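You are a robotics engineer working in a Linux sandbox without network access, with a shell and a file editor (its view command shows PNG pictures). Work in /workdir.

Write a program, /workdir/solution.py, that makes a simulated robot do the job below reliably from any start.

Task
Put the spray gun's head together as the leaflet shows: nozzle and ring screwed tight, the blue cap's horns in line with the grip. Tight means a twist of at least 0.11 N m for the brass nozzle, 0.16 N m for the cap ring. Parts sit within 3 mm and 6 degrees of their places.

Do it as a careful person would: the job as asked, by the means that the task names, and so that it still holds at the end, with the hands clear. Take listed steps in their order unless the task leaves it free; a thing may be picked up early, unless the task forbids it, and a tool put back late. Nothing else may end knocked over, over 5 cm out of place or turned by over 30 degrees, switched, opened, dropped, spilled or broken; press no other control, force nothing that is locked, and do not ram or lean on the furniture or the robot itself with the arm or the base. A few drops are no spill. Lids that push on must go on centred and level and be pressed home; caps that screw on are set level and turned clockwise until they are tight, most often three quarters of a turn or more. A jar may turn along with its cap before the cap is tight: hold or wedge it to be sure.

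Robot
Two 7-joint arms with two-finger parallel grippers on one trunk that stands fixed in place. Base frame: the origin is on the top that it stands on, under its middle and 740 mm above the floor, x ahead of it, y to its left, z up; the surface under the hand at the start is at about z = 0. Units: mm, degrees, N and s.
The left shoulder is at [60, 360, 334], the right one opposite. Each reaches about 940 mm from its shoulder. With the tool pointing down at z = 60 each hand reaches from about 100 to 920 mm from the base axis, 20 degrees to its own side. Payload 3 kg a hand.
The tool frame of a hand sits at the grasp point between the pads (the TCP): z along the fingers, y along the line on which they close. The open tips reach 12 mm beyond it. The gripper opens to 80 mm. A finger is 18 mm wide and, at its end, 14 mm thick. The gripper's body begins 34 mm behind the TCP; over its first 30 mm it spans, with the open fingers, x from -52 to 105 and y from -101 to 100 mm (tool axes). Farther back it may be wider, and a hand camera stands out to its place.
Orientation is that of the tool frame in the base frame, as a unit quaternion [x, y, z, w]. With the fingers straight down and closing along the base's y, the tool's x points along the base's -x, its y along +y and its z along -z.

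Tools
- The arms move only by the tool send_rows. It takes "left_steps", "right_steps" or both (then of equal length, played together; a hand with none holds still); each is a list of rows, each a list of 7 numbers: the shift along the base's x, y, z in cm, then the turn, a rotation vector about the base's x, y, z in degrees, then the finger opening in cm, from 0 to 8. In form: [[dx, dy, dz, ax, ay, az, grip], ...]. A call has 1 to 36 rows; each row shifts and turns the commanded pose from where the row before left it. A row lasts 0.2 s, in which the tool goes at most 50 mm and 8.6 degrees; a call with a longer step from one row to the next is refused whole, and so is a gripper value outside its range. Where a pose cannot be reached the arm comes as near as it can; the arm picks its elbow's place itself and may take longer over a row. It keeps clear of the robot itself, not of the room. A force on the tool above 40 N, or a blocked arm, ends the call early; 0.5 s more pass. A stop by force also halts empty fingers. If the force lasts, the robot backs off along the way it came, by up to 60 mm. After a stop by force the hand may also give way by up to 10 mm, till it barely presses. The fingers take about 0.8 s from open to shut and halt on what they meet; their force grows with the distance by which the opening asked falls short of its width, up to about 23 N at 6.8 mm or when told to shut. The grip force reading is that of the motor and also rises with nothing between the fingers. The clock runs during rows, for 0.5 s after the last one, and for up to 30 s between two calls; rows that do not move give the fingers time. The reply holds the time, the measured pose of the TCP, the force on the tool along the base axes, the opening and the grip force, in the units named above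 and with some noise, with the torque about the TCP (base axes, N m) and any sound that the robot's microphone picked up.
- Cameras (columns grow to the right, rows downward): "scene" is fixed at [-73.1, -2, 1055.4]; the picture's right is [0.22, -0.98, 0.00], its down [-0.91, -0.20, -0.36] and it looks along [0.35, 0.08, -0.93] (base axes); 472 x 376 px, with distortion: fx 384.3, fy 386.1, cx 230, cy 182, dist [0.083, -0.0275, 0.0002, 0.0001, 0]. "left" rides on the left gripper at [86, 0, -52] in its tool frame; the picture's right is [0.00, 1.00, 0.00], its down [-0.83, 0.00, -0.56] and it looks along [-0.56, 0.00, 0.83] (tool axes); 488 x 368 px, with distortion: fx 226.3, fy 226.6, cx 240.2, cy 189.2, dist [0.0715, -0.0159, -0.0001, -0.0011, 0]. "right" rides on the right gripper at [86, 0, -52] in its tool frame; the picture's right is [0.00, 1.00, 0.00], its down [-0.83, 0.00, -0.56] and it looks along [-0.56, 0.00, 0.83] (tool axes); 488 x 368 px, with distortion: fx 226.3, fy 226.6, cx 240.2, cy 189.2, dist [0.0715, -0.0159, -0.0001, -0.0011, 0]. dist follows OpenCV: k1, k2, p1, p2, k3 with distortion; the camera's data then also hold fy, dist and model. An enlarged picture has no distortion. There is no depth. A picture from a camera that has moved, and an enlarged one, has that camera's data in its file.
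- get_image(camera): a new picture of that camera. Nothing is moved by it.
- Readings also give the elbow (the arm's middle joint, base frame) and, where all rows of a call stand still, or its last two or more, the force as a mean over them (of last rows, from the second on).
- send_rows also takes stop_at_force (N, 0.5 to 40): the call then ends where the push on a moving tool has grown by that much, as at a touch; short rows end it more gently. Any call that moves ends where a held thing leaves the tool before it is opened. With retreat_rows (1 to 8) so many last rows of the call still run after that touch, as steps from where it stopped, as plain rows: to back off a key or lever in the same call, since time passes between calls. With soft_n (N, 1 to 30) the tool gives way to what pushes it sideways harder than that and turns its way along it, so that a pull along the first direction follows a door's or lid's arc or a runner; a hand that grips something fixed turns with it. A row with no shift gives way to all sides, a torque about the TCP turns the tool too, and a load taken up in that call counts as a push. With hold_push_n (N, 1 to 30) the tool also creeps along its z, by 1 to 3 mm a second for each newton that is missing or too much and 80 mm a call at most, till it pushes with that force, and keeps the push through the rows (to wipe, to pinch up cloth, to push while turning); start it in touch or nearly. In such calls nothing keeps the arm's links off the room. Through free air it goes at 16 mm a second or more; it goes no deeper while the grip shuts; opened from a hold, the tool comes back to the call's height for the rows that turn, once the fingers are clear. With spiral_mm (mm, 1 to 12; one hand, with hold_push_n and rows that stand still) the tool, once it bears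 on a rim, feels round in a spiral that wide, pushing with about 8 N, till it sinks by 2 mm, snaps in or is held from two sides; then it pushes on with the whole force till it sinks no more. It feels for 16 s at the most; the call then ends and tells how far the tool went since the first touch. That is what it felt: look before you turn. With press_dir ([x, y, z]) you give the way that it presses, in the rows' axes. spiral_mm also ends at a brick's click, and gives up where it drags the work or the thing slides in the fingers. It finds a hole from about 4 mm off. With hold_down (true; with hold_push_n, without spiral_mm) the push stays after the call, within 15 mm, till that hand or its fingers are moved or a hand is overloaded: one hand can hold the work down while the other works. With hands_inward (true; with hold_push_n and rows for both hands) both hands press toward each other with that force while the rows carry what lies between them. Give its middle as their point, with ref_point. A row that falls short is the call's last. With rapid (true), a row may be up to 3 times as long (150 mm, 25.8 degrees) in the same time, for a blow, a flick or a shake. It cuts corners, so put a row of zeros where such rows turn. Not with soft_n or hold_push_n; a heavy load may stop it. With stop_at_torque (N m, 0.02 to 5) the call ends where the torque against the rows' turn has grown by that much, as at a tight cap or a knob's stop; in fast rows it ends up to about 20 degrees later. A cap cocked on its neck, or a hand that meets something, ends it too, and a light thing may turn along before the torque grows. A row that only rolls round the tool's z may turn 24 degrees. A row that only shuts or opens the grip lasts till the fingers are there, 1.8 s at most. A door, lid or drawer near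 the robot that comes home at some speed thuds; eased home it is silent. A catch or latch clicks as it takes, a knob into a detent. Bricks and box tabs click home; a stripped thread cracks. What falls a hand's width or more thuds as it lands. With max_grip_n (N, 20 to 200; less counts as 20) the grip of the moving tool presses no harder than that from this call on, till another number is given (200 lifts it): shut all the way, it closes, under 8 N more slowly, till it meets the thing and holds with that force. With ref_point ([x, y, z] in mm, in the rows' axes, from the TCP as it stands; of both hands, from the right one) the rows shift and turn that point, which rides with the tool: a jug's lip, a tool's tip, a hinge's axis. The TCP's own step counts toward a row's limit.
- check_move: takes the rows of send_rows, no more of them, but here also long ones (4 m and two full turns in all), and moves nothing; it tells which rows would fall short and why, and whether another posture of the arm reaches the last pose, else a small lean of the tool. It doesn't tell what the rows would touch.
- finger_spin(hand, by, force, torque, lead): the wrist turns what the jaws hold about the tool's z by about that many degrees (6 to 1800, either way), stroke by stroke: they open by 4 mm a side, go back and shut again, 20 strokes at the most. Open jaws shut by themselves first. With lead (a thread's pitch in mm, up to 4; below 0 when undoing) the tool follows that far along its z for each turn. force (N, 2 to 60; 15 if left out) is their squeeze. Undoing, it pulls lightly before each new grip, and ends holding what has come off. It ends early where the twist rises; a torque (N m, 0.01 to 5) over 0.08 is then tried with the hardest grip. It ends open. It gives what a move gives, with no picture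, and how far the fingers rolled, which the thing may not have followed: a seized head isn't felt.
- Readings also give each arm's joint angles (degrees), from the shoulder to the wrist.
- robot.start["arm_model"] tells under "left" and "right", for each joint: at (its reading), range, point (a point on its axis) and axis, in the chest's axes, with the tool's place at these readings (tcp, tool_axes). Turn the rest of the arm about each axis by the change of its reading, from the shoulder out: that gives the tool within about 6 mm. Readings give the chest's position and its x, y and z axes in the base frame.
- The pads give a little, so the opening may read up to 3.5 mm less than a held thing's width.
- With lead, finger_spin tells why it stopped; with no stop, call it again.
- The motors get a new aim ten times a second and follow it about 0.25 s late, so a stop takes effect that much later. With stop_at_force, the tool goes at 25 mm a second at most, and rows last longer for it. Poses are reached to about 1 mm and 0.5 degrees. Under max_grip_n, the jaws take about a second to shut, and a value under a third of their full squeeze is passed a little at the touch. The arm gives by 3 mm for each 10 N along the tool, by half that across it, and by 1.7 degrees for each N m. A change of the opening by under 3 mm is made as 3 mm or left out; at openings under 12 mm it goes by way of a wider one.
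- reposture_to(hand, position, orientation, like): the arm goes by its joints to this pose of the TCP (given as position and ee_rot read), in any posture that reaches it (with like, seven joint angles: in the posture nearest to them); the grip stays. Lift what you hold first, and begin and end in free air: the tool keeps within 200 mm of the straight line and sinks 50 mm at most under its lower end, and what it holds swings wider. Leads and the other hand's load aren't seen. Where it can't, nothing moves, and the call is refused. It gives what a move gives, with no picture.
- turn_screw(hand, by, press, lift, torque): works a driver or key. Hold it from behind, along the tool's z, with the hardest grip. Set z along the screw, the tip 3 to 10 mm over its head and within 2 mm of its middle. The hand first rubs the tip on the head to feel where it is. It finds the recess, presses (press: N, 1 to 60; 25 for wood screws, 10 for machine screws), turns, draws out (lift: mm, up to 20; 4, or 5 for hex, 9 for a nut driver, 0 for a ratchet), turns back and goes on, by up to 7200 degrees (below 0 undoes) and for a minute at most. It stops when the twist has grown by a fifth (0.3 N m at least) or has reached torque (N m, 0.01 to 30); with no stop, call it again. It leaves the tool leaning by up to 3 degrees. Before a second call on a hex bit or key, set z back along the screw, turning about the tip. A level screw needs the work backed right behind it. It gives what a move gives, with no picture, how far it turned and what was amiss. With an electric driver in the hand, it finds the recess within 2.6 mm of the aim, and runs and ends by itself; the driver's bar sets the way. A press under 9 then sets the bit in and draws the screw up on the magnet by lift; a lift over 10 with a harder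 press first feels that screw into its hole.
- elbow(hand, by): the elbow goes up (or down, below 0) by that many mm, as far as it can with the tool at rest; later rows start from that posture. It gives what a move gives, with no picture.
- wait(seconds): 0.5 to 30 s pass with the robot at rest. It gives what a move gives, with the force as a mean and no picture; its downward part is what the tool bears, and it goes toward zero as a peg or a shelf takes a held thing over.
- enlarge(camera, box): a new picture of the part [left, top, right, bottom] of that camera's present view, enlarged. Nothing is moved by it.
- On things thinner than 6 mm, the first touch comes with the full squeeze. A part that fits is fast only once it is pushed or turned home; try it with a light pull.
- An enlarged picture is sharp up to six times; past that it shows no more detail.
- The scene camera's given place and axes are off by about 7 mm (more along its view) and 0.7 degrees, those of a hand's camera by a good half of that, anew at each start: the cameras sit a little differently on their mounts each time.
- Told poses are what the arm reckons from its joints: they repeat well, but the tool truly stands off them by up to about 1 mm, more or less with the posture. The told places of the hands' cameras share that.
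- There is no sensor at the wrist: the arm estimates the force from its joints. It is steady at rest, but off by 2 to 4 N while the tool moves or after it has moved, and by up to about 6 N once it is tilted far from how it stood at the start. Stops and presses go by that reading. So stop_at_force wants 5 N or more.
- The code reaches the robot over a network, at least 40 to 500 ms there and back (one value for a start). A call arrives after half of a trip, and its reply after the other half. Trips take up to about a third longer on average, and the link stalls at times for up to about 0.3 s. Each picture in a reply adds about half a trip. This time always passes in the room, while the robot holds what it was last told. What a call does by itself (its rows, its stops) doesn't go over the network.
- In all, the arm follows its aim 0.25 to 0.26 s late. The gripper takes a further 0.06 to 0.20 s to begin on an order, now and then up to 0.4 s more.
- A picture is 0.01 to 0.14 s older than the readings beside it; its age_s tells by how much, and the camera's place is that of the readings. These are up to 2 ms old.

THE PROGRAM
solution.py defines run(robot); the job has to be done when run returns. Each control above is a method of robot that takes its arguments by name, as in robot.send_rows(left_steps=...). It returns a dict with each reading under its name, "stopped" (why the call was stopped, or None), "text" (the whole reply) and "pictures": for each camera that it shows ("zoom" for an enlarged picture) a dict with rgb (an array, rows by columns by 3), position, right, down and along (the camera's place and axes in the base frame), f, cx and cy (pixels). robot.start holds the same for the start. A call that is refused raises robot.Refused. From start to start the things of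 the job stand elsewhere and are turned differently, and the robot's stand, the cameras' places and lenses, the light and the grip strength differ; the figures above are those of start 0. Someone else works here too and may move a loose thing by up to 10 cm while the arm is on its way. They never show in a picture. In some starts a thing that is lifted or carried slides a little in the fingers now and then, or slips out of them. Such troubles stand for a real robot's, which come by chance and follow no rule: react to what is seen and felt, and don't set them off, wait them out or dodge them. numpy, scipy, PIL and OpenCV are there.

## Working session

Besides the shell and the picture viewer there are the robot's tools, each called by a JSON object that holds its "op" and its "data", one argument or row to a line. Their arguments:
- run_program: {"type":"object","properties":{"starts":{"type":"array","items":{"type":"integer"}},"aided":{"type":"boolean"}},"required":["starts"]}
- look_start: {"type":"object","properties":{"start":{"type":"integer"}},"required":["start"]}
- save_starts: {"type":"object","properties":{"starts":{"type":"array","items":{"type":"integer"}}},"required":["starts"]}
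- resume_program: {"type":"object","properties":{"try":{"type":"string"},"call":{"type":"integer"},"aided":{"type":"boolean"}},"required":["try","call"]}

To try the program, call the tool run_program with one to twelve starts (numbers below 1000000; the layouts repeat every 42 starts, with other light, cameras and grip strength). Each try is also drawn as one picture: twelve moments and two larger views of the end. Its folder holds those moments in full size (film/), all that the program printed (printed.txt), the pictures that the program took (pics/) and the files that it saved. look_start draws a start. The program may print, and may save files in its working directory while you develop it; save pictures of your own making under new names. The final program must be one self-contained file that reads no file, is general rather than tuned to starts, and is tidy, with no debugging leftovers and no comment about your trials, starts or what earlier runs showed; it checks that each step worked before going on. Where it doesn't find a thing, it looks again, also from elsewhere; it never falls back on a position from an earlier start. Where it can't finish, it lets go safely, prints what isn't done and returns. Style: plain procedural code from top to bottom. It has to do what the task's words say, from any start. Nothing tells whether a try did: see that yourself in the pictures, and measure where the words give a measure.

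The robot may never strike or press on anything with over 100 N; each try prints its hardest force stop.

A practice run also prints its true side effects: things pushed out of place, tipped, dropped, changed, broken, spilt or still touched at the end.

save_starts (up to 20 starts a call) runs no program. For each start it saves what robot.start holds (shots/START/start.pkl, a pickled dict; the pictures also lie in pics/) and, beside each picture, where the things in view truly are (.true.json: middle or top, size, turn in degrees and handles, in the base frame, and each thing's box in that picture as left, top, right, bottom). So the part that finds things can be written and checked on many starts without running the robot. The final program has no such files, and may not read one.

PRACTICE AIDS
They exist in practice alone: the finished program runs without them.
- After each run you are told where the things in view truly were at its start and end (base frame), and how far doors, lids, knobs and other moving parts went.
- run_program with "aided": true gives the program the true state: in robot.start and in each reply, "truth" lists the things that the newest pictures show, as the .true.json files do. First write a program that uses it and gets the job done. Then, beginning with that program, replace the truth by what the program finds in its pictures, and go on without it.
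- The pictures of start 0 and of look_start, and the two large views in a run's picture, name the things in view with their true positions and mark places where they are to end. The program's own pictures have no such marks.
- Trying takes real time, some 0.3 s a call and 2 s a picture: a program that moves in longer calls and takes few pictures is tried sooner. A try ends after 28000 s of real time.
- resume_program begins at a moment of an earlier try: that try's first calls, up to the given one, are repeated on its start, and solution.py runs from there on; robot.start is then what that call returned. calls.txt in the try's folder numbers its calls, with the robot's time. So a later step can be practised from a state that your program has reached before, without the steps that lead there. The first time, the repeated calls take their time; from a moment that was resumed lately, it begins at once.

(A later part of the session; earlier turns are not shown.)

```bash
cd /workdir && awk '/GRIP nozzle/{f=1} f' runs/034_start28/dbg.txt | cut -c1-250 | sed -n 1,150p | grep -v -E "board|SNAP"
```

```text
GRIP nozzle right False turning_grips [200.6  16.   16.3] [-0.3  0.1 -1. ] [0.1 1.  0. ] [ -4. -12.   6.] 18.1
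  [43] 64.4 send_r r  p[212.7, 12.9, 64.6] F[-0.3, 2.1, 0.3] T[0.0, 0.1, 0.2] w38.5/0.0 q[96, 15, -27, 149, 49, 29, 32]  
  [44] 67.2 send_r r {'stop_at_force': 12} p[200.1, 16.3, 16.3] F[1.6, 1.8, -1.9] T[0.03, 0.25, 0.39] w38.5/0.1 q[94, 24, -22, 145, 62, 27, 22]  
  [45] 68.5 send_r r  p[200.1, 16.2, 16.3] F[1.6, 1.9, -1.9] T[0.03, 0.25, 0.4] w23.4/33.8 q[94, 24, -22, 145, 63, 27, 22]  
  [46] 70.2 send_r r  p[213.6, 13.4, 79.1] F[-0.1, 2.4, 0.2] T[-0.22, 0.05, 0.04] w23.4/34.3 q[98, 12, -30, 150, 45, 30, 35]  
   held nozzle [ -4.5 -12.    5.9] | [ -4.2 -11.8   5.9] ax[-0.  57.3] y-105 0.72 | [ -3.9 -11.8   5.7] ax[ 0.  57.3] y-65 0.73
  [48] 89.0 repost r  p[257.8, 82.3, 260.3] F[1.1, -0.3, -1.0] T[0.25, 0.35, 0.19] w23.1/34.3 q[96, -4, -33, 134, 10, 54, 61] dq5  
  [49] 91.3 repost r  p[399.4, 230.7, 73.9] F[0.7, 1.4, -0.4] T[-0.18, 0.13, -0.02] w23.1/34.5 q[64, 43, -4, 95, 4, 42, 58] dq1  
   held nozzle [ -4.5 -12.    5.9] | [ -5.2 -11.8   6.3] ax[-0.  57.3] y75 0.71 | [ -7.  -11.7   7.4] ax[-0.  57.3] y115 0.78
  [51] 94.5 send_r r {'stop_at_force': 7} p[399.8, 230.8, 26.3] F[1.5, -0.9, -1.2] T[0.19, 0.34, -0.1] w23.1/33.7 q[64, 48, -4, 93, 4, 39, 58]  
DOWN nozzle [406.9 219.1  19. ] 90.12444573330997
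  [52] 95.7 send_r r  p[399.8, 230.9, 26.4] F[1.5, -0.9, -1.0] T[0.2, 0.34, -0.09] w38.2/0.1 q[64, 48, -4, 93, 4, 39, 58]  
  [53] 96.9 wait r {'seconds': 0.5} p[399.8, 230.9, 26.4] F[1.5, -0.9, -1.0] T[0.19, 0.34, -0.09] w38.2/0.0 q[64, 48, -4, 93, 4, 39, 58]  
  [54] 98.4 send_r r  p[399.7, 230.3, 76.6] F[-0.4, 1.4, 0.4] T[0.06, 0.05, -0.27] w38.2/0.0 q[64, 42, -4, 95, 4, 42, 58]  
   recognise nozzle [407.7 230.3  18.8] 90 [ 67.  93. 100.]
  [56] 104.4 send_r r  p[399.7, 230.3, 76.5] F[-0.4, 1.3, 0.5] T[0.07, 0.05, -0.26] w33.0/0.1 q[64, 42, -4, 95, 4, 42, 58]  
  [57] 107.0 repost r  p[375.8, 242.0, 107.8] F[2.2, -0.4, 0.9] T[0.14, 0.13, -0.07] w33.0/0.1 q[56, 42, 8, 89, -8, 56, -3] dq2  
  [58] 110.1 repost r  p[375.6, 249.5, 81.5] F[2.1, -0.5, -1.7] T[0.01, 0.16, 0.02] w33.0/0.1 q[48, 52, 22, 78, -24, 68, -95] dq2  
  [59] 113.2 repost r  p[408.2, 243.5, 73.0] F[0.4, 2.9, -0.5] T[-0.33, 0.08, 0.05] w33.0/0.2 q[41, 62, 33, 66, -37, 79, -190] dq0  
   recognise nozzle [409.1 231.   18.3] 89 [ 75.  85. 100.]
GRIP nozzle right False turning_grips [409.  228.6  25.1] [-0.  -0.4 -0.9] [ 1. -0.  0.] [-6.4 -0.  10. ] 2.7
  [61] 118.6 send_r r  p[409.7, 246.7, 71.6] F[0.8, 1.2, -0.2] T[-0.09, 0.12, 0.12] w33.0/0.1 q[44, 64, 32, 60, -37, 84, -191]  
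  [62] 121.3 send_r r {'stop_at_force': 12} p[409.2, 228.6, 25.6] F[0.0, 1.0, 0.8] T[0.09, 0.11, 0.1] w33.0/0.2 q[42, 66, 31, 66, -38, 78, -190]  
  [63] 122.6 send_r r  p[408.8, 228.6, 25.5] F[-0.2, 0.6, 0.7] T[0.07, 0.0, 0.1] w18.5/33.7 q[42, 65, 31, 66, -39, 78, -190]  
  [64] 124.3 send_r r  p[409.4, 246.7, 86.9] F[0.5, 1.4, 0.6] T[0.04, -0.07, 0.03] w18.5/33.9 q[44, 63, 32, 61, -37, 85, -192]  
   held nozzle [-6.2 -0.  10.4] | [-6.4 -0.1 10. ] ax[53.5  0.1] y-180 0.79 | [-8.7  0.3 13.6] ax[49.2  0. ] y-180 0.78
NO ROUTE right [  44.2   63.    32.3   60.8  -36.8   85.2 -191.6] [ 53.9  40.8  41.1 117.6 -62.8  83.6 -15.4]
  [66] 137.9 send_r r {'stop_at_force': 20} p[409.9, 246.9, 117.1] F[1.9, 2.3, -0.9] T[-0.07, 0.19, -0.11] w18.5/34.1 q[44, 60, 33, 61, -36, 87, -192]  
  [67] 139.6 repost l  p[189.4, 717.7, 417.0] F[0.0, -0.4, 1.2] T[0.17, -0.06, 0.19] w80.1/0.0 q[-68, -32, -2, 138, -1, 75, -39] dq3  
  [68] 142.2 repost l  p[-15.6, 793.9, 364.1] F[0.6, 0.4, 2.9] T[-0.01, 0.02, 0.17] w80.1/0.1 q[-101, -20, 1, 135, 0, 65, -40] dq1  
  [69] 145.1 repost r  p[299.5, 102.3, 241.1] F[-0.5, 1.6, -1.5] T[-0.08, -0.02, 0.2] w18.5/34.3 q[49, 23, 16, 100, -6, 93, -192] dq3  
  [70] 147.1 repost r  p[168.4, -59.1, 323.7] F[-1.5, 1.0, -1.6] T[0.08, 0.16, 0.58] w18.5/34.1 q[57, -15, -4, 139, 26, 98, -193] dq1  
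  [71] 150.2 repost r  p[181.7, 2.1, 207.3] F[-0.1, 1.1, -0.7] T[0.21, -0.23, 0.64] w18.5/34.5 q[63, 9, 3, 126, 9, 89, -99] dq5  
  [72] 152.9 repost r  p[165.8, 46.2, 103.6] F[0.2, -0.3, -1.4] T[0.12, -0.11, 0.09] w0.0/25.5 q[75, 22, 3, 124, -7, 71, -23] dq19 stopped (right hand): the held thing left the tool; the commanded pose is now the measured one ['heard: thud', 'stopped
  [73] 154.3 wait r {'seconds': 0.5} p[166.6, 46.4, 104.5] F[0.1, -1.0, -0.9] T[0.14, -0.12, 0.07] w0.0/26.0 q[75, 22, 3, 125, -6, 71, -24]  
The nozzle: it has slipped out of the fingers. Beginning again.
  [74] 155.6 send_r r  p[166.6, 46.4, 104.5] F[0.1, -1.0, -1.0] T[0.15, -0.13, 0.06] w33.0/0.1 q[75, 22, 3, 125, -6, 71, -24]  
  [75] 157.3 repost r  p[188.6, 55.2, 214.1] F[1.0, -1.5, -0.5] T[0.32, 0.06, 0.0] w33.0/0.1 q[72, 10, 0, 123, 2, 81, -6] dq2  
  [76] 159.5 repost r  p[241.2, 52.3, 360.0] F[1.4, 1.3, 0.4] T[0.08, 0.3, 0.39] w33.0/0.1 q[53, -8, 2, 123, 26, 85, 48] dq1  
   recognise nozzle [166.3  84.7   6.5] 120 [ 81.  86. 100.]
   recognise baffle [350.7 326.3  12.4] 1 [81. 78. 99.]
   recognise cap [404.2 136.2  27.1] 0 [ 78.  84. 100.]
   recognise ring [ 399.7 -234.7   16.3] 22 [76. 99. 95.]
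  [82] 172.3 repost r  p[225.7, 86.8, 254.3] F[1.2, 1.1, -0.8] T[0.01, -0.02, 0.25] w33.0/0.1 q[58, 3, 8, 124, 11, 71, 26] dq6  
  [83] 173.9 repost r  p[168.8, 94.9, 62.9] F[1.6, -1.2, -1.9] T[0.1, 0.13, 0.02] w33.0/0.0 q[74, 23, 2, 131, -2, 43, 0] dq0  
   recognise nozzle [166.9  83.3   6.7] 121 [ 84.  92. 100.]
GRIP nozzle right False turning_grips [166.   79.2  15.4] [-0.1 -0.3 -1. ] [-1.   0.2  0. ] [ 5.1 -0.   4.3] 14.3
  [85] 178.7 send_r r  p[169.1, 93.9, 63.2] F[0.5, -0.8, -1.4] T[-0.03, 0.01, 0.04] w33.0/0.1 q[74, 23, 2, 131, -1, 43, 0]  
  [86] 181.5 send_r r {'stop_at_force': 12} p[166.5, 78.3, 15.4] F[1.6, -0.3, -2.0] T[-0.09, 0.21, 0.14] w33.0/0.1 q[74, 28, 2, 132, -2, 37, 1]  
  [87] 182.8 send_r r  p[166.5, 78.5, 15.7] F[1.6, -0.1, -1.8] T[-0.1, 0.2, 0.14] w18.5/34.0 q[74, 28, 2, 132, -2, 37, 1]  
  [88] 184.6 send_r r  p[169.1, 92.5, 78.1] F[-0.5, 2.1, -2.9] T[-0.33, -0.04, 0.12] w18.5/33.6 q[73, 21, 3, 131, -2, 46, 1]  
   held nozzle [4.5 0.  4.4] | [ 4.5 -0.1  3.9] ax[-55.8   0. ] y9 0.81 | [ 4.6 -0.1  3.8] ax[-55.8   0.1] y9 0.81
  [90] 199.9 repost r  p[163.5, 118.8, 120.7] F[0.8, -0.2, -2.5] T[0.09, 0.14, 0.06] w18.5/34.4 q[68, 16, 9, 130, 3, 47, -70] dq5  
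  [91] 202.5 repost r  p[161.4, 145.1, 65.3] F[0.0, 2.4, -1.9] T[-0.3, 0.1, 0.1] w18.2/34.6 q[69, 25, 8, 128, 9, 36, -141] dq3  
   held nozzle [4.5 0.  4.4] | [ 4.2 -0.1  3.1] ax[-56.2   0. ] y9 0.69 | [ 4.1 -0.1  3.6] ax[-56.9   0. ] y9 0.75
  [93] 205.9 send_r r {'stop_at_force': 7} p[161.1, 144.8, 14.1] F[-0.8, 2.9, -1.1] T[-0.22, 0.06, 0.06] w18.2/33.8 q[68, 33, 8, 126, 8, 30, -141]  
DOWN nozzle [163.9 146.5   9.8] 85.07509060219637
  [94] 207.0 send_r r  p[161.2, 144.7, 14.1] F[-0.2, 2.5, -0.8] T[-0.18, 0.19, 0.02] w33.3/0.1 q[69, 33, 8, 126, 8, 30, -141]  
  [95] 208.2 wait r {'seconds': 0.5} p[161.2, 144.7, 14.2] F[-0.2, 2.5, -0.7] T[-0.19, 0.19, 0.02] w33.3/0.0 q[69, 33, 8, 126, 8, 30, -141]  
  [96] 209.7 send_r r  p[162.0, 144.4, 64.3] F[-0.2, -0.6, 0.1] T[0.18, -0.02, 0.08] w33.3/0.1 q[67, 25, 9, 128, 7, 36, -140]  
   recognise nozzle [153.1 140.7   8.7] 91 [ 79.  83. 100.]
  [98] 216.0 repost r  p[158.5, 125.1, 101.9] F[0.3, 0.1, -3.9] T[-0.13, 0.03, -0.24] w33.3/0.1 q[59, 19, 19, 131, -14, 41, -121] dq1  
  [99] 217.9 repost r  p[161.7, 116.5, 71.4] F[1.3, -0.5, 0.7] T[0.08, 0.25, -0.15] w33.3/0.0 q[49, 24, 31, 134, -54, 39, -86] dq1  
  [100] 219.8 repost r  p[134.0, 129.0, 60.3] F[2.3, 0.1, 2.5] T[-0.06, 0.32, -0.31] w33.3/0.1 q[40, 29, 41, 137, -94, 36, -51] dq0  
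   recognise nozzle [153.8 141.1   9.6] 89 [ 77.  85. 100.]
GRIP nozzle right False turning_grips [156.4 142.7  16.2] [ 0.5  0.3 -0.8] [ 0.5 -0.8  0. ] [ 2.5  0.  10.9] 3.8
  [102] 224.7 send_r r  p[131.4, 126.3, 56.2] F[2.8, -1.4, 2.8] T[0.04, 0.65, -0.13] w33.3/0.0 q[44, 29, 40, 138, -104, 43, -40]  ["right hand out of reach, approached as far as the arm can: row 2 (row 2: the arm would meet the robot's body; short by
  [103] 225.6 send_r r {'stop_at_force': 20} p[131.2, 126.4, 56.2] F[2.8, -1.5, 2.8] T[0.04, 0.66, -0.12] w33.3/0.1 q[44, 29, 40, 138, -104, 43, -40]  ["right hand out of reach, approached as far as the arm can: row 1 (row 1: the arm would meet the r
The nozzle: the fingers did not get round it. Beginning again.
  [104] 228.6 repost r  p[291.1, 85.2, 218.6] F[-0.6, -0.9, 1.1] T[0.45, -0.03, -0.17] w33.3/0.2 q[49, 10, 24, 124, -35, 68, 2] dq2  
  [105] 231.0 repost r  p[239.5, 123.3, 359.8] F[0.0, 0.6, -1.9] T[0.23, 0.23, 0.27] w33.3/0.1 q[47, 2, 12, 112, 27, 84, 53] dq11  
   recognise nozzle [152.3 141.9   8.1] 88 [68. 85. 99.]
   recognise baffle [350.8 325.6  12.9] 1 [81. 76. 99.]
   recognise cap [404.5 136.1  27. ] 0 [ 77.  81. 100.]
   recognise ring [ 399.2 -233.7   17.5] 22 [72. 99. 95.]
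  [111] 244.8 repost r  p[152.2, 142.1, 66.1] F[2.1, 1.0, 0.3] T[0.04, 0.43, -0.33] w33.3/0.0 q[55, 24, 21, 135, -39, 21, 77] dq1  
   recognise nozzle [151.8 140.4   9.9] 88 [ 83.  86. 100.]
GRIP nozzle right False turning_grips [154.1 141.9  16.2] [ 0.3  0.2 -0.9] [-0.5  0.8 -0. ] [-6.4  0.   9.5] 2.6
  [113] 250.1 send_r r  p[139.7, 132.5, 63.6] F[2.4, 0.0, 0.8] T[0.13, 0.54, -0.43] w33.3/0.1 q[74, 22, 4, 137, -69, 17, 111]  
  [114] 252.9 send_r r {'stop_at_force': 12} p[153.6, 140.9, 15.9] F[2.3, -2.8, 1.6] T[0.13, 0.41, -0.12] w33.3/0.1 q[75, 31, 0, 131, -78, 14, 118]  
  [115] 254.2 send_r r  p[153.7, 140.8, 15.8] F[2.3, -3.0, 1.5] T[0.15, 0.39, -0.12] w18.5/33.9 q[75, 31, 0, 131, -78, 14, 118]  
  [116] 256.0 send_r r  p[139.0, 131.5, 77.3] F[2.6, -0.2, 1.1] T[-0.09, 0.37, -0.18] w18.5/34.0 q[72, 19, 6, 138, -66, 18, 108]  
   held nozzle [-7.3  0.   9.5] | [-7.7 -0.1 10. ] ax[53.5  0.1] y178 0.69 | [-9.3  0.  14. ] ax[46.9 -0.1] y178 0.80
  [118] 261.5 repost r  p[151.1, 133.9, 87.5] F[2.1, -0.5, 1.4] T[-0.01, 0.45, -0.35] w0.0/25.6 q[70, 18, 7, 138, -60, 20, 103] dq46 stopped (right hand): the held thing left the tool; the commanded pose is now the measured one ['stopped (right hand)
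  [119] 262.7 wait r {'seconds': 0.5} p[151.1, 133.9, 87.4] F[2.2, -0.4, 1.3] T[0.0, 0.45, -0.35] w0.0/25.3 q[70, 18, 7, 138, -60, 20, 103]  
The nozzle: it has slipped out of the fingers. Beginning again.
  [120] 264.0 send_r r  p[151.0, 133.8, 87.4] F[2.3, -0.4, 1.3] T[0.0, 0.46, -0.36] w33.0/0.2 q[70, 18, 7, 138, -60, 20, 103]  
  [121] 266.3 repost r  p[277.5, 117.9, 202.7] F[0.9, 0.4, 0.3] T[0.0, 0.07, -0.15] w33.0/0.0 q[64, 9, 4, 126, -16, 51, 78] dq0  
  [122] 268.2 repost r  p[229.4, 114.0, 359.5] F[1.3, 0.5, -0.2] T[0.16, 0.21, 0.17] w33.0/0.0 q[56, 0, 4, 115, 27, 83, 52] dq2  
   recognise nozzle [139.4 134.9   9.3] 88 [67. 86. 99.]
   recognise baffle [350.6 325.7  12.9] 1 [81. 76. 99.]
   recognise cap [404.5 136.2  26.7] 0 [ 77.  81. 100.]
   recognise ring [ 399.  -233.8   17.3] 22 [72. 99. 95.]
  [128] 282.7 repost r  p[137.3, 133.6, 64.7] F[3.2, -0.6, 0.2] T[0.2, 0.26, 0.04] w33.0/0.1 q[57, 23, 21, 137, -41, 20, 77] dq1  
   recognise nozzle [139.2 133.4   9.9] 88 [ 82.  85. 100.]
GRIP nozzle right False turning_grips [141.8 135.3  16.5] [ 0.2  0.2 -1. ] [-0.6  0.8 -0. ] [-6.5  0.   9.1] 3.3
  [130] 287.8 send_r r  p[130.7, 127.9, 65.1] F[3.3, -0.5, -1.8] T[0.29, 0.43, -0.25] w33.0/0.0 q[69, 21, 9, 139, -60, 15, 99]  
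  [131] 290.5 send_r r {'stop_at_force': 12} p[141.9, 134.8, 16.1] F[3.1, -1.2, -0.3] T[0.1, 0.29, -0.09] w33.0/0.1 q[72, 30, 4, 133, -68, 13, 106]  
  [132] 291.9 send_r r  p[141.9, 134.8, 16.2] F[3.3, -1.4, -0.2] T[0.12, 0.28, -0.1] w18.7/33.7 q[72, 30, 4, 133, -68, 13, 106]  
  [133] 293.6 send_r r  p[130.9, 127.1, 78.6] F[1.7, -1.9, 1.5] T[0.4, 0.26, -0.33] w18.7/34.0 q[67, 19, 11, 140, -56, 17, 95]  
   held nozzle [-6.8  0.   8.9] | [-7.2 -0.1  8.9] ax[55.3  0. ] y180 0.75 | [-9.3 -0.  15.4] ax[43.8  0.2] y180 0.75
  [135] 298.5 repost r  p[190.2, 103.0, 105.1] F[0.6, -1.0, -0.8] T[0.16, 0.03, -0.26] w18.7/34.0 q[71, 20, 9, 128, -29, 54, 42] dq1  
  [136] 300.8 repost r  p[153.1, 57.3, 65.1] F[-0.1, -1.8, -1.1] T[0.32, -0.33, 0.18] w0.0/25.9 q[78, 34, 3, 114, -8, 80, -4] dq2 stopped (right hand): the held thing left the tool; the commanded pose is now the measured one ['stopped (right hand): t
  [137] 302.0 wait r {'seconds': 0.5} p[153.2, 57.3, 65.1] F[-0.1, -1.8, -1.0] T[0.33, -0.32, 0.18] w0.0/25.9 q[78, 34, 3, 114, -8, 80, -4]  
The nozzle: it has slipped out of the fingers. Beginning again.
  [138] 303.3 send_r r  p[153.2, 57.3, 65.1] F[-0.2, -1.8, -1.1] T[0.33, -0.33, 0.19] w33.0/0.0 q[78, 34, 3, 114, -8, 80, -4]  
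  [139] 306.3 repost r  p[146.7, -52.0, 323.8] F[-0.9, -0.4, -1.4] T[0.24, 0.08, 0.32] w33.0/0.0 q[63, -15, -6, 139, 26, 98, -36] dq1  
  [140] 309.2 repost r  p[231.6, 60.0, 360.1] F[0.2, 1.2, -2.3] T[0.04, 0.17, 0.36] w33.0/0.0 q[55, -7, 2, 123, 27, 84, 49] dq1  
   recognise nozzle [121.6  83.4   6.6] 119 [ 68.  85. 100.]
   recognise baffle [350.8 326.1  12.6] 1 [83. 78. 99.]
   recognise cap [404.4 136.1  27. ] 0 [ 73.  84. 100.]
   recognise ring [ 399.5 -234.4   16.9] 22 [76. 99. 95.]
  [146] 325.0 repost r  p[197.2, 95.0, 202.0] F[0.8, -0.7, 0.2] T[0.15, 0.15, 0.32] w33.0/0.1 q[59, 7, 10, 129, 16, 61, -57] dq7  
  [147] 328.4 repost r  p[126.0, 90.6, 63.7] F[2.3, -0.3, -2.5] T[0.15, 0.22, -0.08] w33.0/0.0 q[76, 20, 4, 135, 7, 39, -164] dq0  
   recognise nozzle [122.6  82.3   6.9] 118 [ 79.  81. 100.]
GRIP nozzle right False turning_grips [120.1  78.4  15.4] [-0.1 -0.2 -1. ] [ 0.8 -0.5 -0. ] [-5.1  0.   4.3] 14.3
  [149] 334.0 send_r r  p[126.3, 88.2, 63.6] F[1.2, 0.0, -1.6] T[0.07, 0.17, 0.03] w33.0/0.1 q[76, 20, 4, 136, 6, 37, -163]  
  [150] 336.7 send_r r {'stop_at_force': 12} p[120.6, 77.8, 15.9] F[0.4, 1.7, 0.5] T[-0.17, 0.04, 0.34] w33.0/0.0 q[75, 26, 5, 137, 6, 30, -163]  
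  [151] 338.0 send_r r  p[120.7, 77.9, 15.7] F[0.4, 1.7, 0.4] T[-0.17, 0.04, 0.32] w18.7/33.8 q[75, 26, 5, 137, 6, 30, -163]  
  [152] 339.8 send_r r  p[126.5, 88.6, 79.3] F[0.2, 1.4, -0.9] T[-0.13, 0.03, -0.09] w18.7/34.4 q[76, 18, 4, 137, 7, 39, -163]  
   held nozzle [-4.9 -0.   4.5] | [-5.5 -0.1  4.3] ax[55.7 -0. ] y179 0.74 | [-6.8  0.   4.3] ax[53.8  0. ] y179 0.76
  [154] 355.1 repost r  p[131.1, 84.3, 86.1] F[-0.2, -0.6, -1.4] T[0.2, 0.04, 0.07] w0.0/26.4 q[82, 15, -2, 140, 11, 35, -137] dq78 stopped (right hand): the held thing left the tool; the commanded pose is now the measured one ['stopped (right hand):
  [155] 356.3 wait r {'seconds': 0.5} p[131.1, 84.4, 86.1] F[-0.1, -0.6, -1.3] T[0.2, 0.04, 0.06] w0.0/26.3 q[82, 15, -2, 140, 11, 35, -137]  
The nozzle: it has slipped out of the fingers. Beginning again.
  [156] 357.6 send_r r  p[131.1, 84.4, 86.1] F[-0.2, -0.5, -1.3] T[0.2, 0.04, 0.06] w33.0/0.0 q[82, 15, -2, 140, 11, 35, -137]  
  [157] 360.9 repost r  p[183.9, 100.5, 210.9] F[0.4, 0.0, -0.6] T[0.16, -0.01, 0.12] w33.0/0.1 q[74, 4, -4, 131, 20, 59, -43] dq5  
  [158] 364.1 repost r  p[215.8, 79.0, 360.3] F[-0.5, 0.7, -2.3] T[0.3, 0.27, 0.21] w33.0/0.1 q[56, -6, 3, 122, 28, 83, 51] dq1  
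   recognise nozzle [95.2 77.9  9.1] 89 [ 66.  74. 100.]
   recognise baffle [350.9 326.   12.5] 1 [82. 78. 99.]
   recognise cap [404.3 136.2  27. ] 0 [ 75.  81. 100.]
   recognise ring [ 399.4 -234.2   17. ] 22 [71. 99. 95.]
```

```bash
cd /workdir && awk '/\[9[0-9]\]/{f=1} f' runs/034_start26/dbg.txt | cut -c1-230 | sed -n 1,75p | grep -v -E "board|TRUTH"; grep -B3 -A6 "NO ROUTE" runs/034_start9/dbg.txt | cut -c1-200|head -40;  grep -B3 -A6 "NO ROUTE" runs/034_start34/dbg.txt | cut -c1-200
```

```text
  [90] 215.7 send_r l  p[260.5, 43.5, 206.7] F[1.2, -0.8, -2.4] T[0.12, 0.32, 0.08] w30.2/0.0 q[79, -19, -23, 159, -11, 40, -104]  
  [91] 217.7 send_r l {'stop_at_force': 10} p[260.2, 43.3, 172.5] F[1.1, -0.9, -1.1] T[0.04, 0.17, 0.22] w30.2/0.0 q[79, -14, -24, 160, -10, 32, -105]  
  [92] 229.5 finger l {'by': 90, 'force': 15, 'torque': 0.18, 'lead': 1.0} p[260.4, 45.0, 172.2] F[1.6, -0.6, -1.5] T[0.05, 0.13, 0.21] w29.3/0.1 q[80, -14, -24, 160, -10, 32, -111] the twist at the wrist rose to the torque asked 
  [93] 230.4 send_r l  p[260.4, 45.0, 172.2] F[1.7, -0.6, -1.5] T[0.05, 0.14, 0.21] w29.3/0.0 q[80, -14, -24, 160, -10, 32, -111]  
  [94] 231.8 send_r l  p[260.3, 45.6, 204.6] F[0.7, 0.3, -4.5] T[-0.05, 0.07, -0.05] w29.3/0.0 q[78, -19, -23, 159, -11, 39, -110]  
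   head [260.5  43.5 149. ] [-0.1 -0.3  0.1] 0.81
   on gun nozzle [0.  0.  9.3] [ 0.1  0.  -0. ] 0.67 0.83
SNAP 95 231.8
  [96] 235.3 repost l  p[418.3, 200.4, 368.6] F[0.9, -1.4, -2.6] T[0.22, 0.18, 0.16] w29.3/0.0 q[36, -30, -11, 142, -5, 67, -75] dq1  
  [97] 237.4 repost l  p[381.9, 388.4, 538.2] F[1.5, 0.0, -2.3] T[0.16, 0.31, 0.02] w29.3/0.0 q[-4, -40, -1, 125, 0, 95, -40] dq1  
  [98] 238.6 send_r r  p[-16.4, -793.2, 364.4] F[-0.1, -1.7, -0.9] T[-0.04, -0.04, -0.03] w47.5/0.0 q[-101, -20, 1, 135, 0, 65, -40]  
NO ROUTE right [-100.8  -20.     0.7  135.     0.3   65.2  -40.5] [  64.9   54.     0.    74.5   -0.    51.5 -130.1]
  [99] 248.3 send_r r {'stop_at_force': 20} p[-16.3, -793.1, 394.8] F[3.1, -1.7, -2.1] T[0.04, 0.36, -0.07] w47.5/0.1 q[-100, -21, 0, 132, 0, 70, -40]  
  [100] 250.3 repost l  p[299.5, 561.5, 457.4] F[1.8, 0.3, -2.3] T[0.17, 0.22, 0.1] w29.3/0.1 q[-41, -45, 0, 140, 0, 85, -40] dq1  
NO ROUTE right [-100.3  -21.     0.2  131.5    0.1   69.7  -40.3] [ 49.9  56.4  21.   73.9 -21.8  53.6 -44.7]
  [101] 259.8 send_r r {'stop_at_force': 20} p[-16.4, -793.1, 424.6] F[-0.1, -1.8, -0.1] T[0.04, 0.01, 0.13] w47.5/0.0 q[-100, -22, 0, 128, 0, 74, -40]  
NO ROUTE right [-99.7 -21.6  -0.2 127.6   0.   74.2 -40.2] [  37.9   63.    40.3   72.4  -42.1   59.3 -171.3]
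  [102] 267.8 send_r r {'stop_at_force': 20} p[-16.3, -793.0, 454.6] F[1.9, -2.4, -1.9] T[0.14, 0.1, -0.04] w47.5/0.1 q[-99, -22, -1, 123, 0, 79, -40]  
  [103] 269.1 repost r  p[-16.8, -793.4, 365.1] F[0.0, -2.5, 3.3] T[0.01, -0.05, 0.03] w47.5/0.1 q[-101, -20, 1, 135, 0, 65, -40] dq1  
  [104] 270.2 send_r l  p[299.7, 561.3, 457.5] F[1.5, 0.3, -2.4] T[0.16, 0.19, 0.12] w47.4/0.0 q[-41, -45, 0, 140, 0, 85, -40]  
  [105] 272.3 repost l  p[374.7, 556.3, 350.1] F[1.0, 1.2, -0.5] T[-0.24, 0.2, 0.03] w47.4/0.1 q[-4, -36, -28, 147, -11, 67, -58] dq0  
  [106] 274.2 repost l  p[425.6, 476.2, 217.4] F[1.4, 1.5, -0.1] T[-0.25, 0.46, 0.14] w47.4/0.2 q[33, -26, -55, 153, -21, 49, -76] dq2  
  [107] 276.3 repost l  p[413.7, 383.5, 114.6] F[1.7, 1.6, -0.8] T[-0.21, 0.46, 0.17] w47.4/0.0 q[72, -18, -85, 160, -33, 30, -93] dq1  
  [107] REFUSED reposture_to it found no way there; nothing moved
   refused left [ 110.  -10. -114.  167.  -45.   13. -110.] own [64. 16.] 16.0 partner [481. 467.] 467.0
  [108] 278.6 send_r l {'stop_at_force': 20} p[413.5, 383.5, 145.2] F[3.4, 1.4, -1.7] T[-0.24, 0.41, 0.07] w47.4/0.1 q[61, -25, -73, 160, -35, 38, -91]  
  [109] 280.7 repost l  p[451.1, 442.8, 343.5] F[2.2, -0.9, -2.4] T[0.05, 0.34, -0.01] w47.4/0.1 q[26, -32, -36, 142, -16, 67, -66] dq1  
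  [110] 282.6 repost l  p[382.1, 388.4, 538.0] F[1.4, 1.6, -4.3] T[-0.18, 0.26, 0.02] w47.4/0.0 q[-4, -40, -1, 125, 0, 95, -39] dq1  
NO ROUTE right [-100.8  -20.     0.7  134.9    0.3   65.2  -40.5] [ 78.8  56.1 -19.5  74.   20.3  53.3  -4.9]
  [111] 293.4 send_r r {'stop_at_force': 20} p[-16.4, -793.6, 394.8] F[-0.5, -2.0, -3.8] T[0.03, -0.17, 0.08] w47.5/0.1 q[-100, -21, 0, 131, 0, 70, -40]  
The baffle: no hand gets at it. Beginning again.
SNAP 111 293.4
  [112] 295.9 repost l  p[377.8, 233.0, 362.8] F[0.7, 1.5, -0.2] T[-0.21, 0.32, 0.17] w47.4/0.1 q[20, -17, -3, 131, 8, 97, 16] dq1  
   recognise baffle [375.6 312.   16.9] 14 [71. 64. 97.]
   recognise cap [371.7 -79.   27. ] 0 [ 79.  86. 100.]
   recognise ring [169.7 -39.7  19.8] 1 [84. 77. 99.]
  [117] 305.7 repost l  p[385.5, 412.9, 410.6] F[-0.2, -0.5, -3.9] T[0.0, -0.03, -0.17] w47.4/0.1 q[-10, -31, -2, 135, 4, 91, -12] dq0  
  [118] 307.5 repost l  p[299.3, 561.9, 457.5] F[1.4, 0.1, -2.7] T[0.07, 0.01, 0.06] w47.4/0.1 q[-41, -45, 0, 140, 0, 85, -40] dq1  
NO ROUTE right [-100.3  -21.     0.3  131.4    0.2   69.7  -40.3] [  62.9   46.     2.4   93.9   -8.2   26.6 -150. ]
  [119] 317.7 send_r r {'stop_at_force': 20} p[-16.2, -793.6, 424.4] F[0.0, -1.9, -1.8] T[0.1, -0.06, -0.04] w47.5/0.3 q[-100, -22, 0, 128, 0, 74, -40]  
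NO ROUTE right [-99.8 -21.5  -0.2 127.5   0.   74.2 -40.2] [  36.7   53.    33.2   90.9  -47.9   35.6 -127.8]
  [120] 327.6 send_r r {'stop_at_force': 20} p[-16.6, -793.5, 454.8] F[0.8, -1.7, -0.5] T[0.11, 0.04, -0.08] w47.5/0.0 q[-99, -22, -1, 123, 0, 79, -40]  
  [121] 328.8 repost r  p[-16.6, -794.0, 365.5] F[0.5, -2.4, 1.5] T[0.29, 0.07, 0.01] w47.5/0.0 q[-101, -20, 0, 135, 0, 65, -40] dq1  
  [122] 330.6 repost l  p[413.2, 556.1, 268.4] F[2.7, 2.6, -0.3] T[-0.31, 0.43, 0.32] w47.4/0.1 q[-38, -21, 20, 153, -36, 50, -45] dq0  
  [123] 332.4 repost l  p[367.7, 300.1, 73.2] F[2.9, 2.7, -0.9] T[-0.12, 0.37, 0.24] w47.4/0.0 q[-32, 3, 36, 166, -71, 15, -51] dq4  
   recognise baffle [377.  310.7  13.5] 0 [83. 70. 99.]
  [125] 336.6 repost l  p[486.4, 442.7, 303.9] F[3.0, 0.1, -3.0] T[0.13, 0.35, 0.16] w47.4/0.0 q[-18, -19, 17, 146, -36, 55, -45] dq1  
  [126] 338.6 repost l  p[382.2, 388.3, 538.1] F[2.1, -0.3, -2.9] T[0.17, 0.19, 0.0] w47.4/0.0 q[-4, -40, -1, 125, 0, 95, -40] dq1  
NO ROUTE right [-100.6  -19.9    0.5  134.8    0.2   65.3  -40.5] [65.1 53.4 -0.6 75.5  0.6 51.1 34.4]
  [127] 349.1 send_r r {'stop_at_force': 20} p[-16.8, -793.7, 395.2] F[-0.2, -2.8, -1.3] T[0.03, 0.0, 0.07] w47.5/0.0 q[-100, -21, 0, 131, 0, 70, -40]  
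  [128] 351.1 repost l  p[299.0, 561.3, 457.7] F[1.9, -0.1, -2.5] T[0.17, 0.13, 0.24] w47.4/0.1 q[-41, -45, 0, 140, 0, 85, -40] dq1  
NO ROUTE right [-100.1  -20.9    0.   131.3    0.1   69.8  -40.3] [ 51.1  55.4  18.9  74.9 -19.5  52.8 -90.8]
  [129] 361.6 send_r r {'stop_at_force': 20} p[-16.8, -793.5, 424.5] F[0.5, -2.3, -0.6] T[0.05, 0.03, 0.13] w47.5/0.1 q[-100, -22, 0, 128, 0, 74, -40]  
NO ROUTE right [-99.6 -21.5  -0.4 127.5  -0.1  74.2 -40.2] [ 37.5  62.5  40.2  73.3 -42.   59.   -6.3]
  [130] 371.7 send_r r {'stop_at_force': 20} p[-16.7, -793.0, 454.8] F[0.2, -3.0, -1.1] T[0.13, -0.08, 0.12] w47.5/0.0 q[-101, -22, 1, 123, 0, 79, -41]  
  [131] 373.0 repost r  p[-16.8, -793.2, 364.5] F[0.6, -2.2, 2.2] T[0.04, -0.02, 0.02] w47.5/0.2 q[-100, -20, 0, 135, 0, 65, -40] dq0  
  [132] 374.9 repost l  p[416.5, 494.8, 304.0] F[1.8, 1.6, -1.7] T[-0.06, 0.1, 0.22] w47.4/0.1 q[-55, -32, 36, 149, 13, 61, -23] dq3  
  [133] 376.9 repost l  p[423.6, 407.5, 143.1] F[2.6, 1.5, -2.1] T[-0.15, 0.33, 0.26] w47.4/0.2 q[-74, -20, 74, 158, 26, 36, -6] dq3  
  [134] 379.0 repost l  p[377.0, 310.9, 71.8] F[1.3, 2.6, -3.6] T[-0.08, 0.37, 0.13] w47.4/0.1 q[-92, -10, 114, 166, 46, 13, 7] dq2  
   recognise baffle [376.  311.8  13.6] 0 [ 86.  77. 100.]
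GRIP baffle left True seating_grips [376.  311.8  22.1] [ 0.  0. -1.] [-0.5  0.9  0. ] [ 0.  0. 13.] 1.0
  [136] 381.3 send_r l  p[376.0, 311.8, 71.8] F[1.9, -1.0, -3.1] T[0.29, 0.3, 0.05] w47.4/0.2 q[-92, -10, 113, 166, 46, 13, 6]  
  [137] 384.0 send_r l {'stop_at_force': 12} p[375.8, 311.8, 22.2] F[1.5, 0.4, 0.4] T[0.01, 0.4, 0.17] w47.4/0.0 q[-115, -24, 141, 158, 79, 15, -19]  
  [138] 385.9 send_r l  p[375.9, 311.9, 22.3] F[1.4, 0.5, 0.4] T[0.0, 0.39, 0.17] w31.5/32.1 q[-115, -24, 141, 158, 78, 15, -19]  
  [139] 387.7 send_r l  p[375.8, 312.4, 87.3] F[1.7, 0.0, -3.0] T[0.02, 0.26, -0.07] w31.5/31.9 q[-69, -11, 89, 167, 42, 17, 10]  
   held baffle [-0.1  0.  13.2] | [-1.1 -0.  13.8] ax[1.1 0.1] y-30 0.80 | [-1.5 -0.  14.1] ax[1.3 0.1] y-30 0.80
  [141] 390.8 repost l  p[361.9, 182.3, 190.3] F[2.4, 1.1, -3.4] T[-0.07, 0.35, 0.06] w31.5/32.5 q[-24, -34, 61, 160, 39, 48, -26] dq3  
  [142] 392.6 repost l  p[260.0, 43.3, 236.0] F[2.1, 3.6, -1.4] T[-0.2, 0.32, 0.1] w31.5/32.0 q[3, -37, 57, 155, 38, 55, -61] dq2  
   held baffle [-0.1  0.  13.2] | [-1.1 -0.  13.9] ax[1.2 0.1] y-30 0.69 | [-1.9 -0.  14.5] ax[1.7 0.1] y-30 0.70
   head [260.8  44.8 149. ] [0.3 1.3 0. ] 0.66
  [144] 394.9 send_r l  p[260.1, 45.5, 200.6] F[1.1, 0.8, -2.0] T[-0.12, 0.18, 0.12] w31.5/31.9 q[0, -32, 62, 157, 39, 48, -60]  
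  [108] 306.8 repost l  p[459.9, 306.0, 339.1] F[-0.4, 0.4, -0.2] T[-0.01, -0.29, -0.02] w29.6/0.0 q[0, -26, 8, 144, 2, 62, -110] dq2  
  [109] 309.4 repost l  p[299.7, 561.0, 457.0] F[-2.9, 3.5, 0.6] T[-0.12, -0.27, 0.05] w29.6/0.2 q[-40, -45, 0, 140, 0, 85, -40] dq0  
  [110] 310.5 send_r r  p[-16.4, -794.5, 364.6] F[-0.8, -1.0, 1.5] T[0.14, -0.09, -0.02] w47.0/0.0 q[-100, -20, 0, 135, 0, 65, -40]  
NO ROUTE right [-99.5 -19.8  -0.4 134.8   0.   65.1 -40. ] [59.7 48.   0.  85.7 -0.  46.3 29.7]
  [111] 320.8 send_r r {'stop_at_force': 20} p[-16.0, -793.7, 394.8] F[-0.9, -0.5, -1.0] T[0.16, -0.08, -0.04] w47.0/0.0 q[-99, -21, -1, 131, 0, 70, -40]  
NO ROUTE right [-99.  -21.   -0.9 131.4  -0.2  69.7 -39.8] [ 44.1  50.1  19.5  85.1 -20.1  48.2 -34.4]
  [112] 330.0 send_r r {'stop_at_force': 20} p[-16.1, -793.3, 424.4] F[-1.8, -0.5, -0.7] T[0.11, -0.21, -0.15] w47.0/0.1 q[-98, -22, -1, 128, 0, 74, -40]  
  [113] 331.1 send_r l  p[299.6, 561.0, 457.1] F[-3.0, 3.3, 0.1] T[-0.1, -0.32, 0.0] w46.6/0.1 q[-40, -45, 0, 140, 0, 85, -40]  
  [114] 333.2 repost l  p[375.3, 561.8, 386.2] F[-1.5, 2.0, 2.8] T[-0.22, -0.19, 0.03] w46.6/0.1 q[0, -40, -29, 144, -14, 70, -76] dq0  
  [115] 335.3 repost l  p[454.6, 483.5, 269.7] F[-0.9, 0.8, 2.7] T[-0.05, -0.14, 0.09] w46.6/0.1 q[39, -34, -57, 148, -29, 55, -112] dq1  
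  [116] 337.4 repost l  p[469.5, 360.1, 153.4] F[-2.9, 0.6, 1.3] T[-0.02, -0.39, 0.0] w46.6/0.1 q[80, -29, -87, 151, -44, 40, -147] dq0  
  [117] 339.4 repost l  p[419.4, 255.1, 70.7] F[-1.4, -0.1, 1.9] T[0.1, -0.16, -0.12] w46.6/0.1 q[117, -27, -114, 154, -62, 28, -180] dq3  
--
  [158] 416.7 repost l  p[457.6, 304.6, 346.4] F[-1.8, 0.0, 1.8] T[-0.07, -0.27, 0.07] w37.3/0.1 q[11, -26, -3, 143, 0, 63, -101] dq1  
  [159] 419.1 repost l  p[299.1, 561.0, 458.0] F[-2.0, 0.3, 1.0] T[0.0, -0.3, -0.06] w37.3/0.1 q[-41, -45, 0, 140, 0, 85, -40] dq1  
  [160] 420.3 send_r r  p[-16.0, -793.3, 424.3] F[-1.4, -0.4, 0.2] T[0.11, -0.1, -0.02] w58.1/0.0 q[-98, -22, -1, 128, 0, 74, -40]  
NO ROUTE right [-98.4 -21.6  -1.4 127.6  -0.4  74.1 -39.6] [ -6.7  17.2  39.6 147.5 -30.4  21.9 -89.8]
  [161] 428.4 send_r r {'stop_at_force': 20} p[-16.1, -793.3, 454.2] F[-1.1, 0.1, -1.5] T[0.19, -0.09, -0.03] w58.1/0.2 q[-98, -22, -2, 123, -1, 78, -40]  
NO ROUTE right [-97.9 -21.8  -1.8 123.4  -0.6  78.5 -39.5] [  33.9   12.5    3.9  149.    -2.7   18.6 -109.7]
  [162] 437.6 send_r r {'stop_at_force': 20} p[-15.6, -793.3, 483.9] F[-0.7, 0.1, -1.9] T[0.04, -0.1, -0.03] w58.1/0.0 q[-97, -22, -2, 119, -1, 83, -39]  
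  [163] 442.4 repost r  p[103.0, -750.5, 444.6] F[-2.6, -1.2, 1.5] T[0.17, -0.22, -0.05] w58.1/0.0 q[-47, -31, -25, 129, -22, 87, -34] dq0  
  [164] 444.6 repost r  p[227.8, -700.6, 356.1] F[-3.3, 0.0, 1.7] T[0.07, -0.17, -0.01] w58.1/0.2 q[1, -39, -46, 138, -42, 89, -31] dq2  
  [165] 447.0 repost r  p[356.2, -569.5, 231.8] F[-3.0, -1.7, 1.8] T[0.37, -0.05, 0.15] w58.1/0.0 q[50, -46, -68, 149, -62, 91, -27] dq4  
  [166] 449.4 repost r  p[368.0, -350.1, 104.9] F[-4.1, -1.8, -0.2] T[0.26, 0.0, 0.36] w58.1/0.0 q[103, -55, -92, 158, -84, 94, -21] dq5  
  [167] 451.3 repost r  p[403.3, -89.0, 79.6] F[-1.4, -1.4, 0.4] T[0.26, -0.24, 0.03] w58.1/0.0 q[135, -56, -105, 142, -77, 55, -62] dq1  
   head [310.1  94.7 148.2] [ 0.3  0.1 -0.2] 0.64
   on gun seal [-0.  -0.3  0.5] [-0.1 -0.3 -0. ] 0.66 0.09
SNAP 41 70.7
NO ROUTE right [ 56.7   5.8   4.6 133.2  -0.5  40.7  46.4] [-100.  -20.    0.  135.    0.   65.  -40.]
  [42] 94.0 send_r r {'stop_at_force': 20} p[308.5, 94.1, 248.3] F[-1.4, -1.3, -0.8] T[0.12, -0.08, 0.12] w28.5/0.1 q[56, 1, 5, 131, 0, 48, 46]  
NO ROUTE right [ 56.3   0.8   5.  131.    0.1  47.9  46.1] [-100.  -20.    0.  135.    0.   65.  -40.]
  [43] 107.0 send_r r {'stop_at_force': 20} p[308.4, 93.8, 297.6] F[0.3, -0.3, -1.3] T[-0.03, 0.13, 0.06] w28.5/0.0 q[56, -3, 5, 128, 0, 55, 46]  
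  [44] 109.6 repost r  p[477.3, -282.5, 396.3] F[-0.2, -1.2, -0.6] T[0.17, -0.02, 0.13] w28.5/0.2 q[8, -24, 3, 134, 0, 70, 3] dq0  
  [45] 112.2 repost r  p[299.0, -561.0, 457.1] F[1.3, -1.8, -0.9] T[0.24, 0.11, -0.02] w28.5/0.1 q[-41, -45, 0, 140, 0, 85, -40] dq1  
  [46] 113.8 send_r l  p[-16.5, 793.8, 364.2] F[-1.4, -0.1, 1.0] T[0.11, -0.17, -0.02] w39.9/0.1 q[-101, -20, 1, 135, 0, 65, -40]  
  [47] 118.1 repost l  p[291.9, 744.2, 317.9] F[-0.5, -0.3, 0.9] T[-0.04, 0.0, 0.0] w39.9/0.0 q[-58, -13, 2, 134, -8, 64, -78] dq2  
  [48] 120.7 repost l  p[492.8, 496.3, 272.2] F[-3.7, 1.6, 1.2] T[-0.13, -0.29, -0.1] w39.9/0.0 q[-19, -7, 6, 134, -15, 62, -117] dq0  
```

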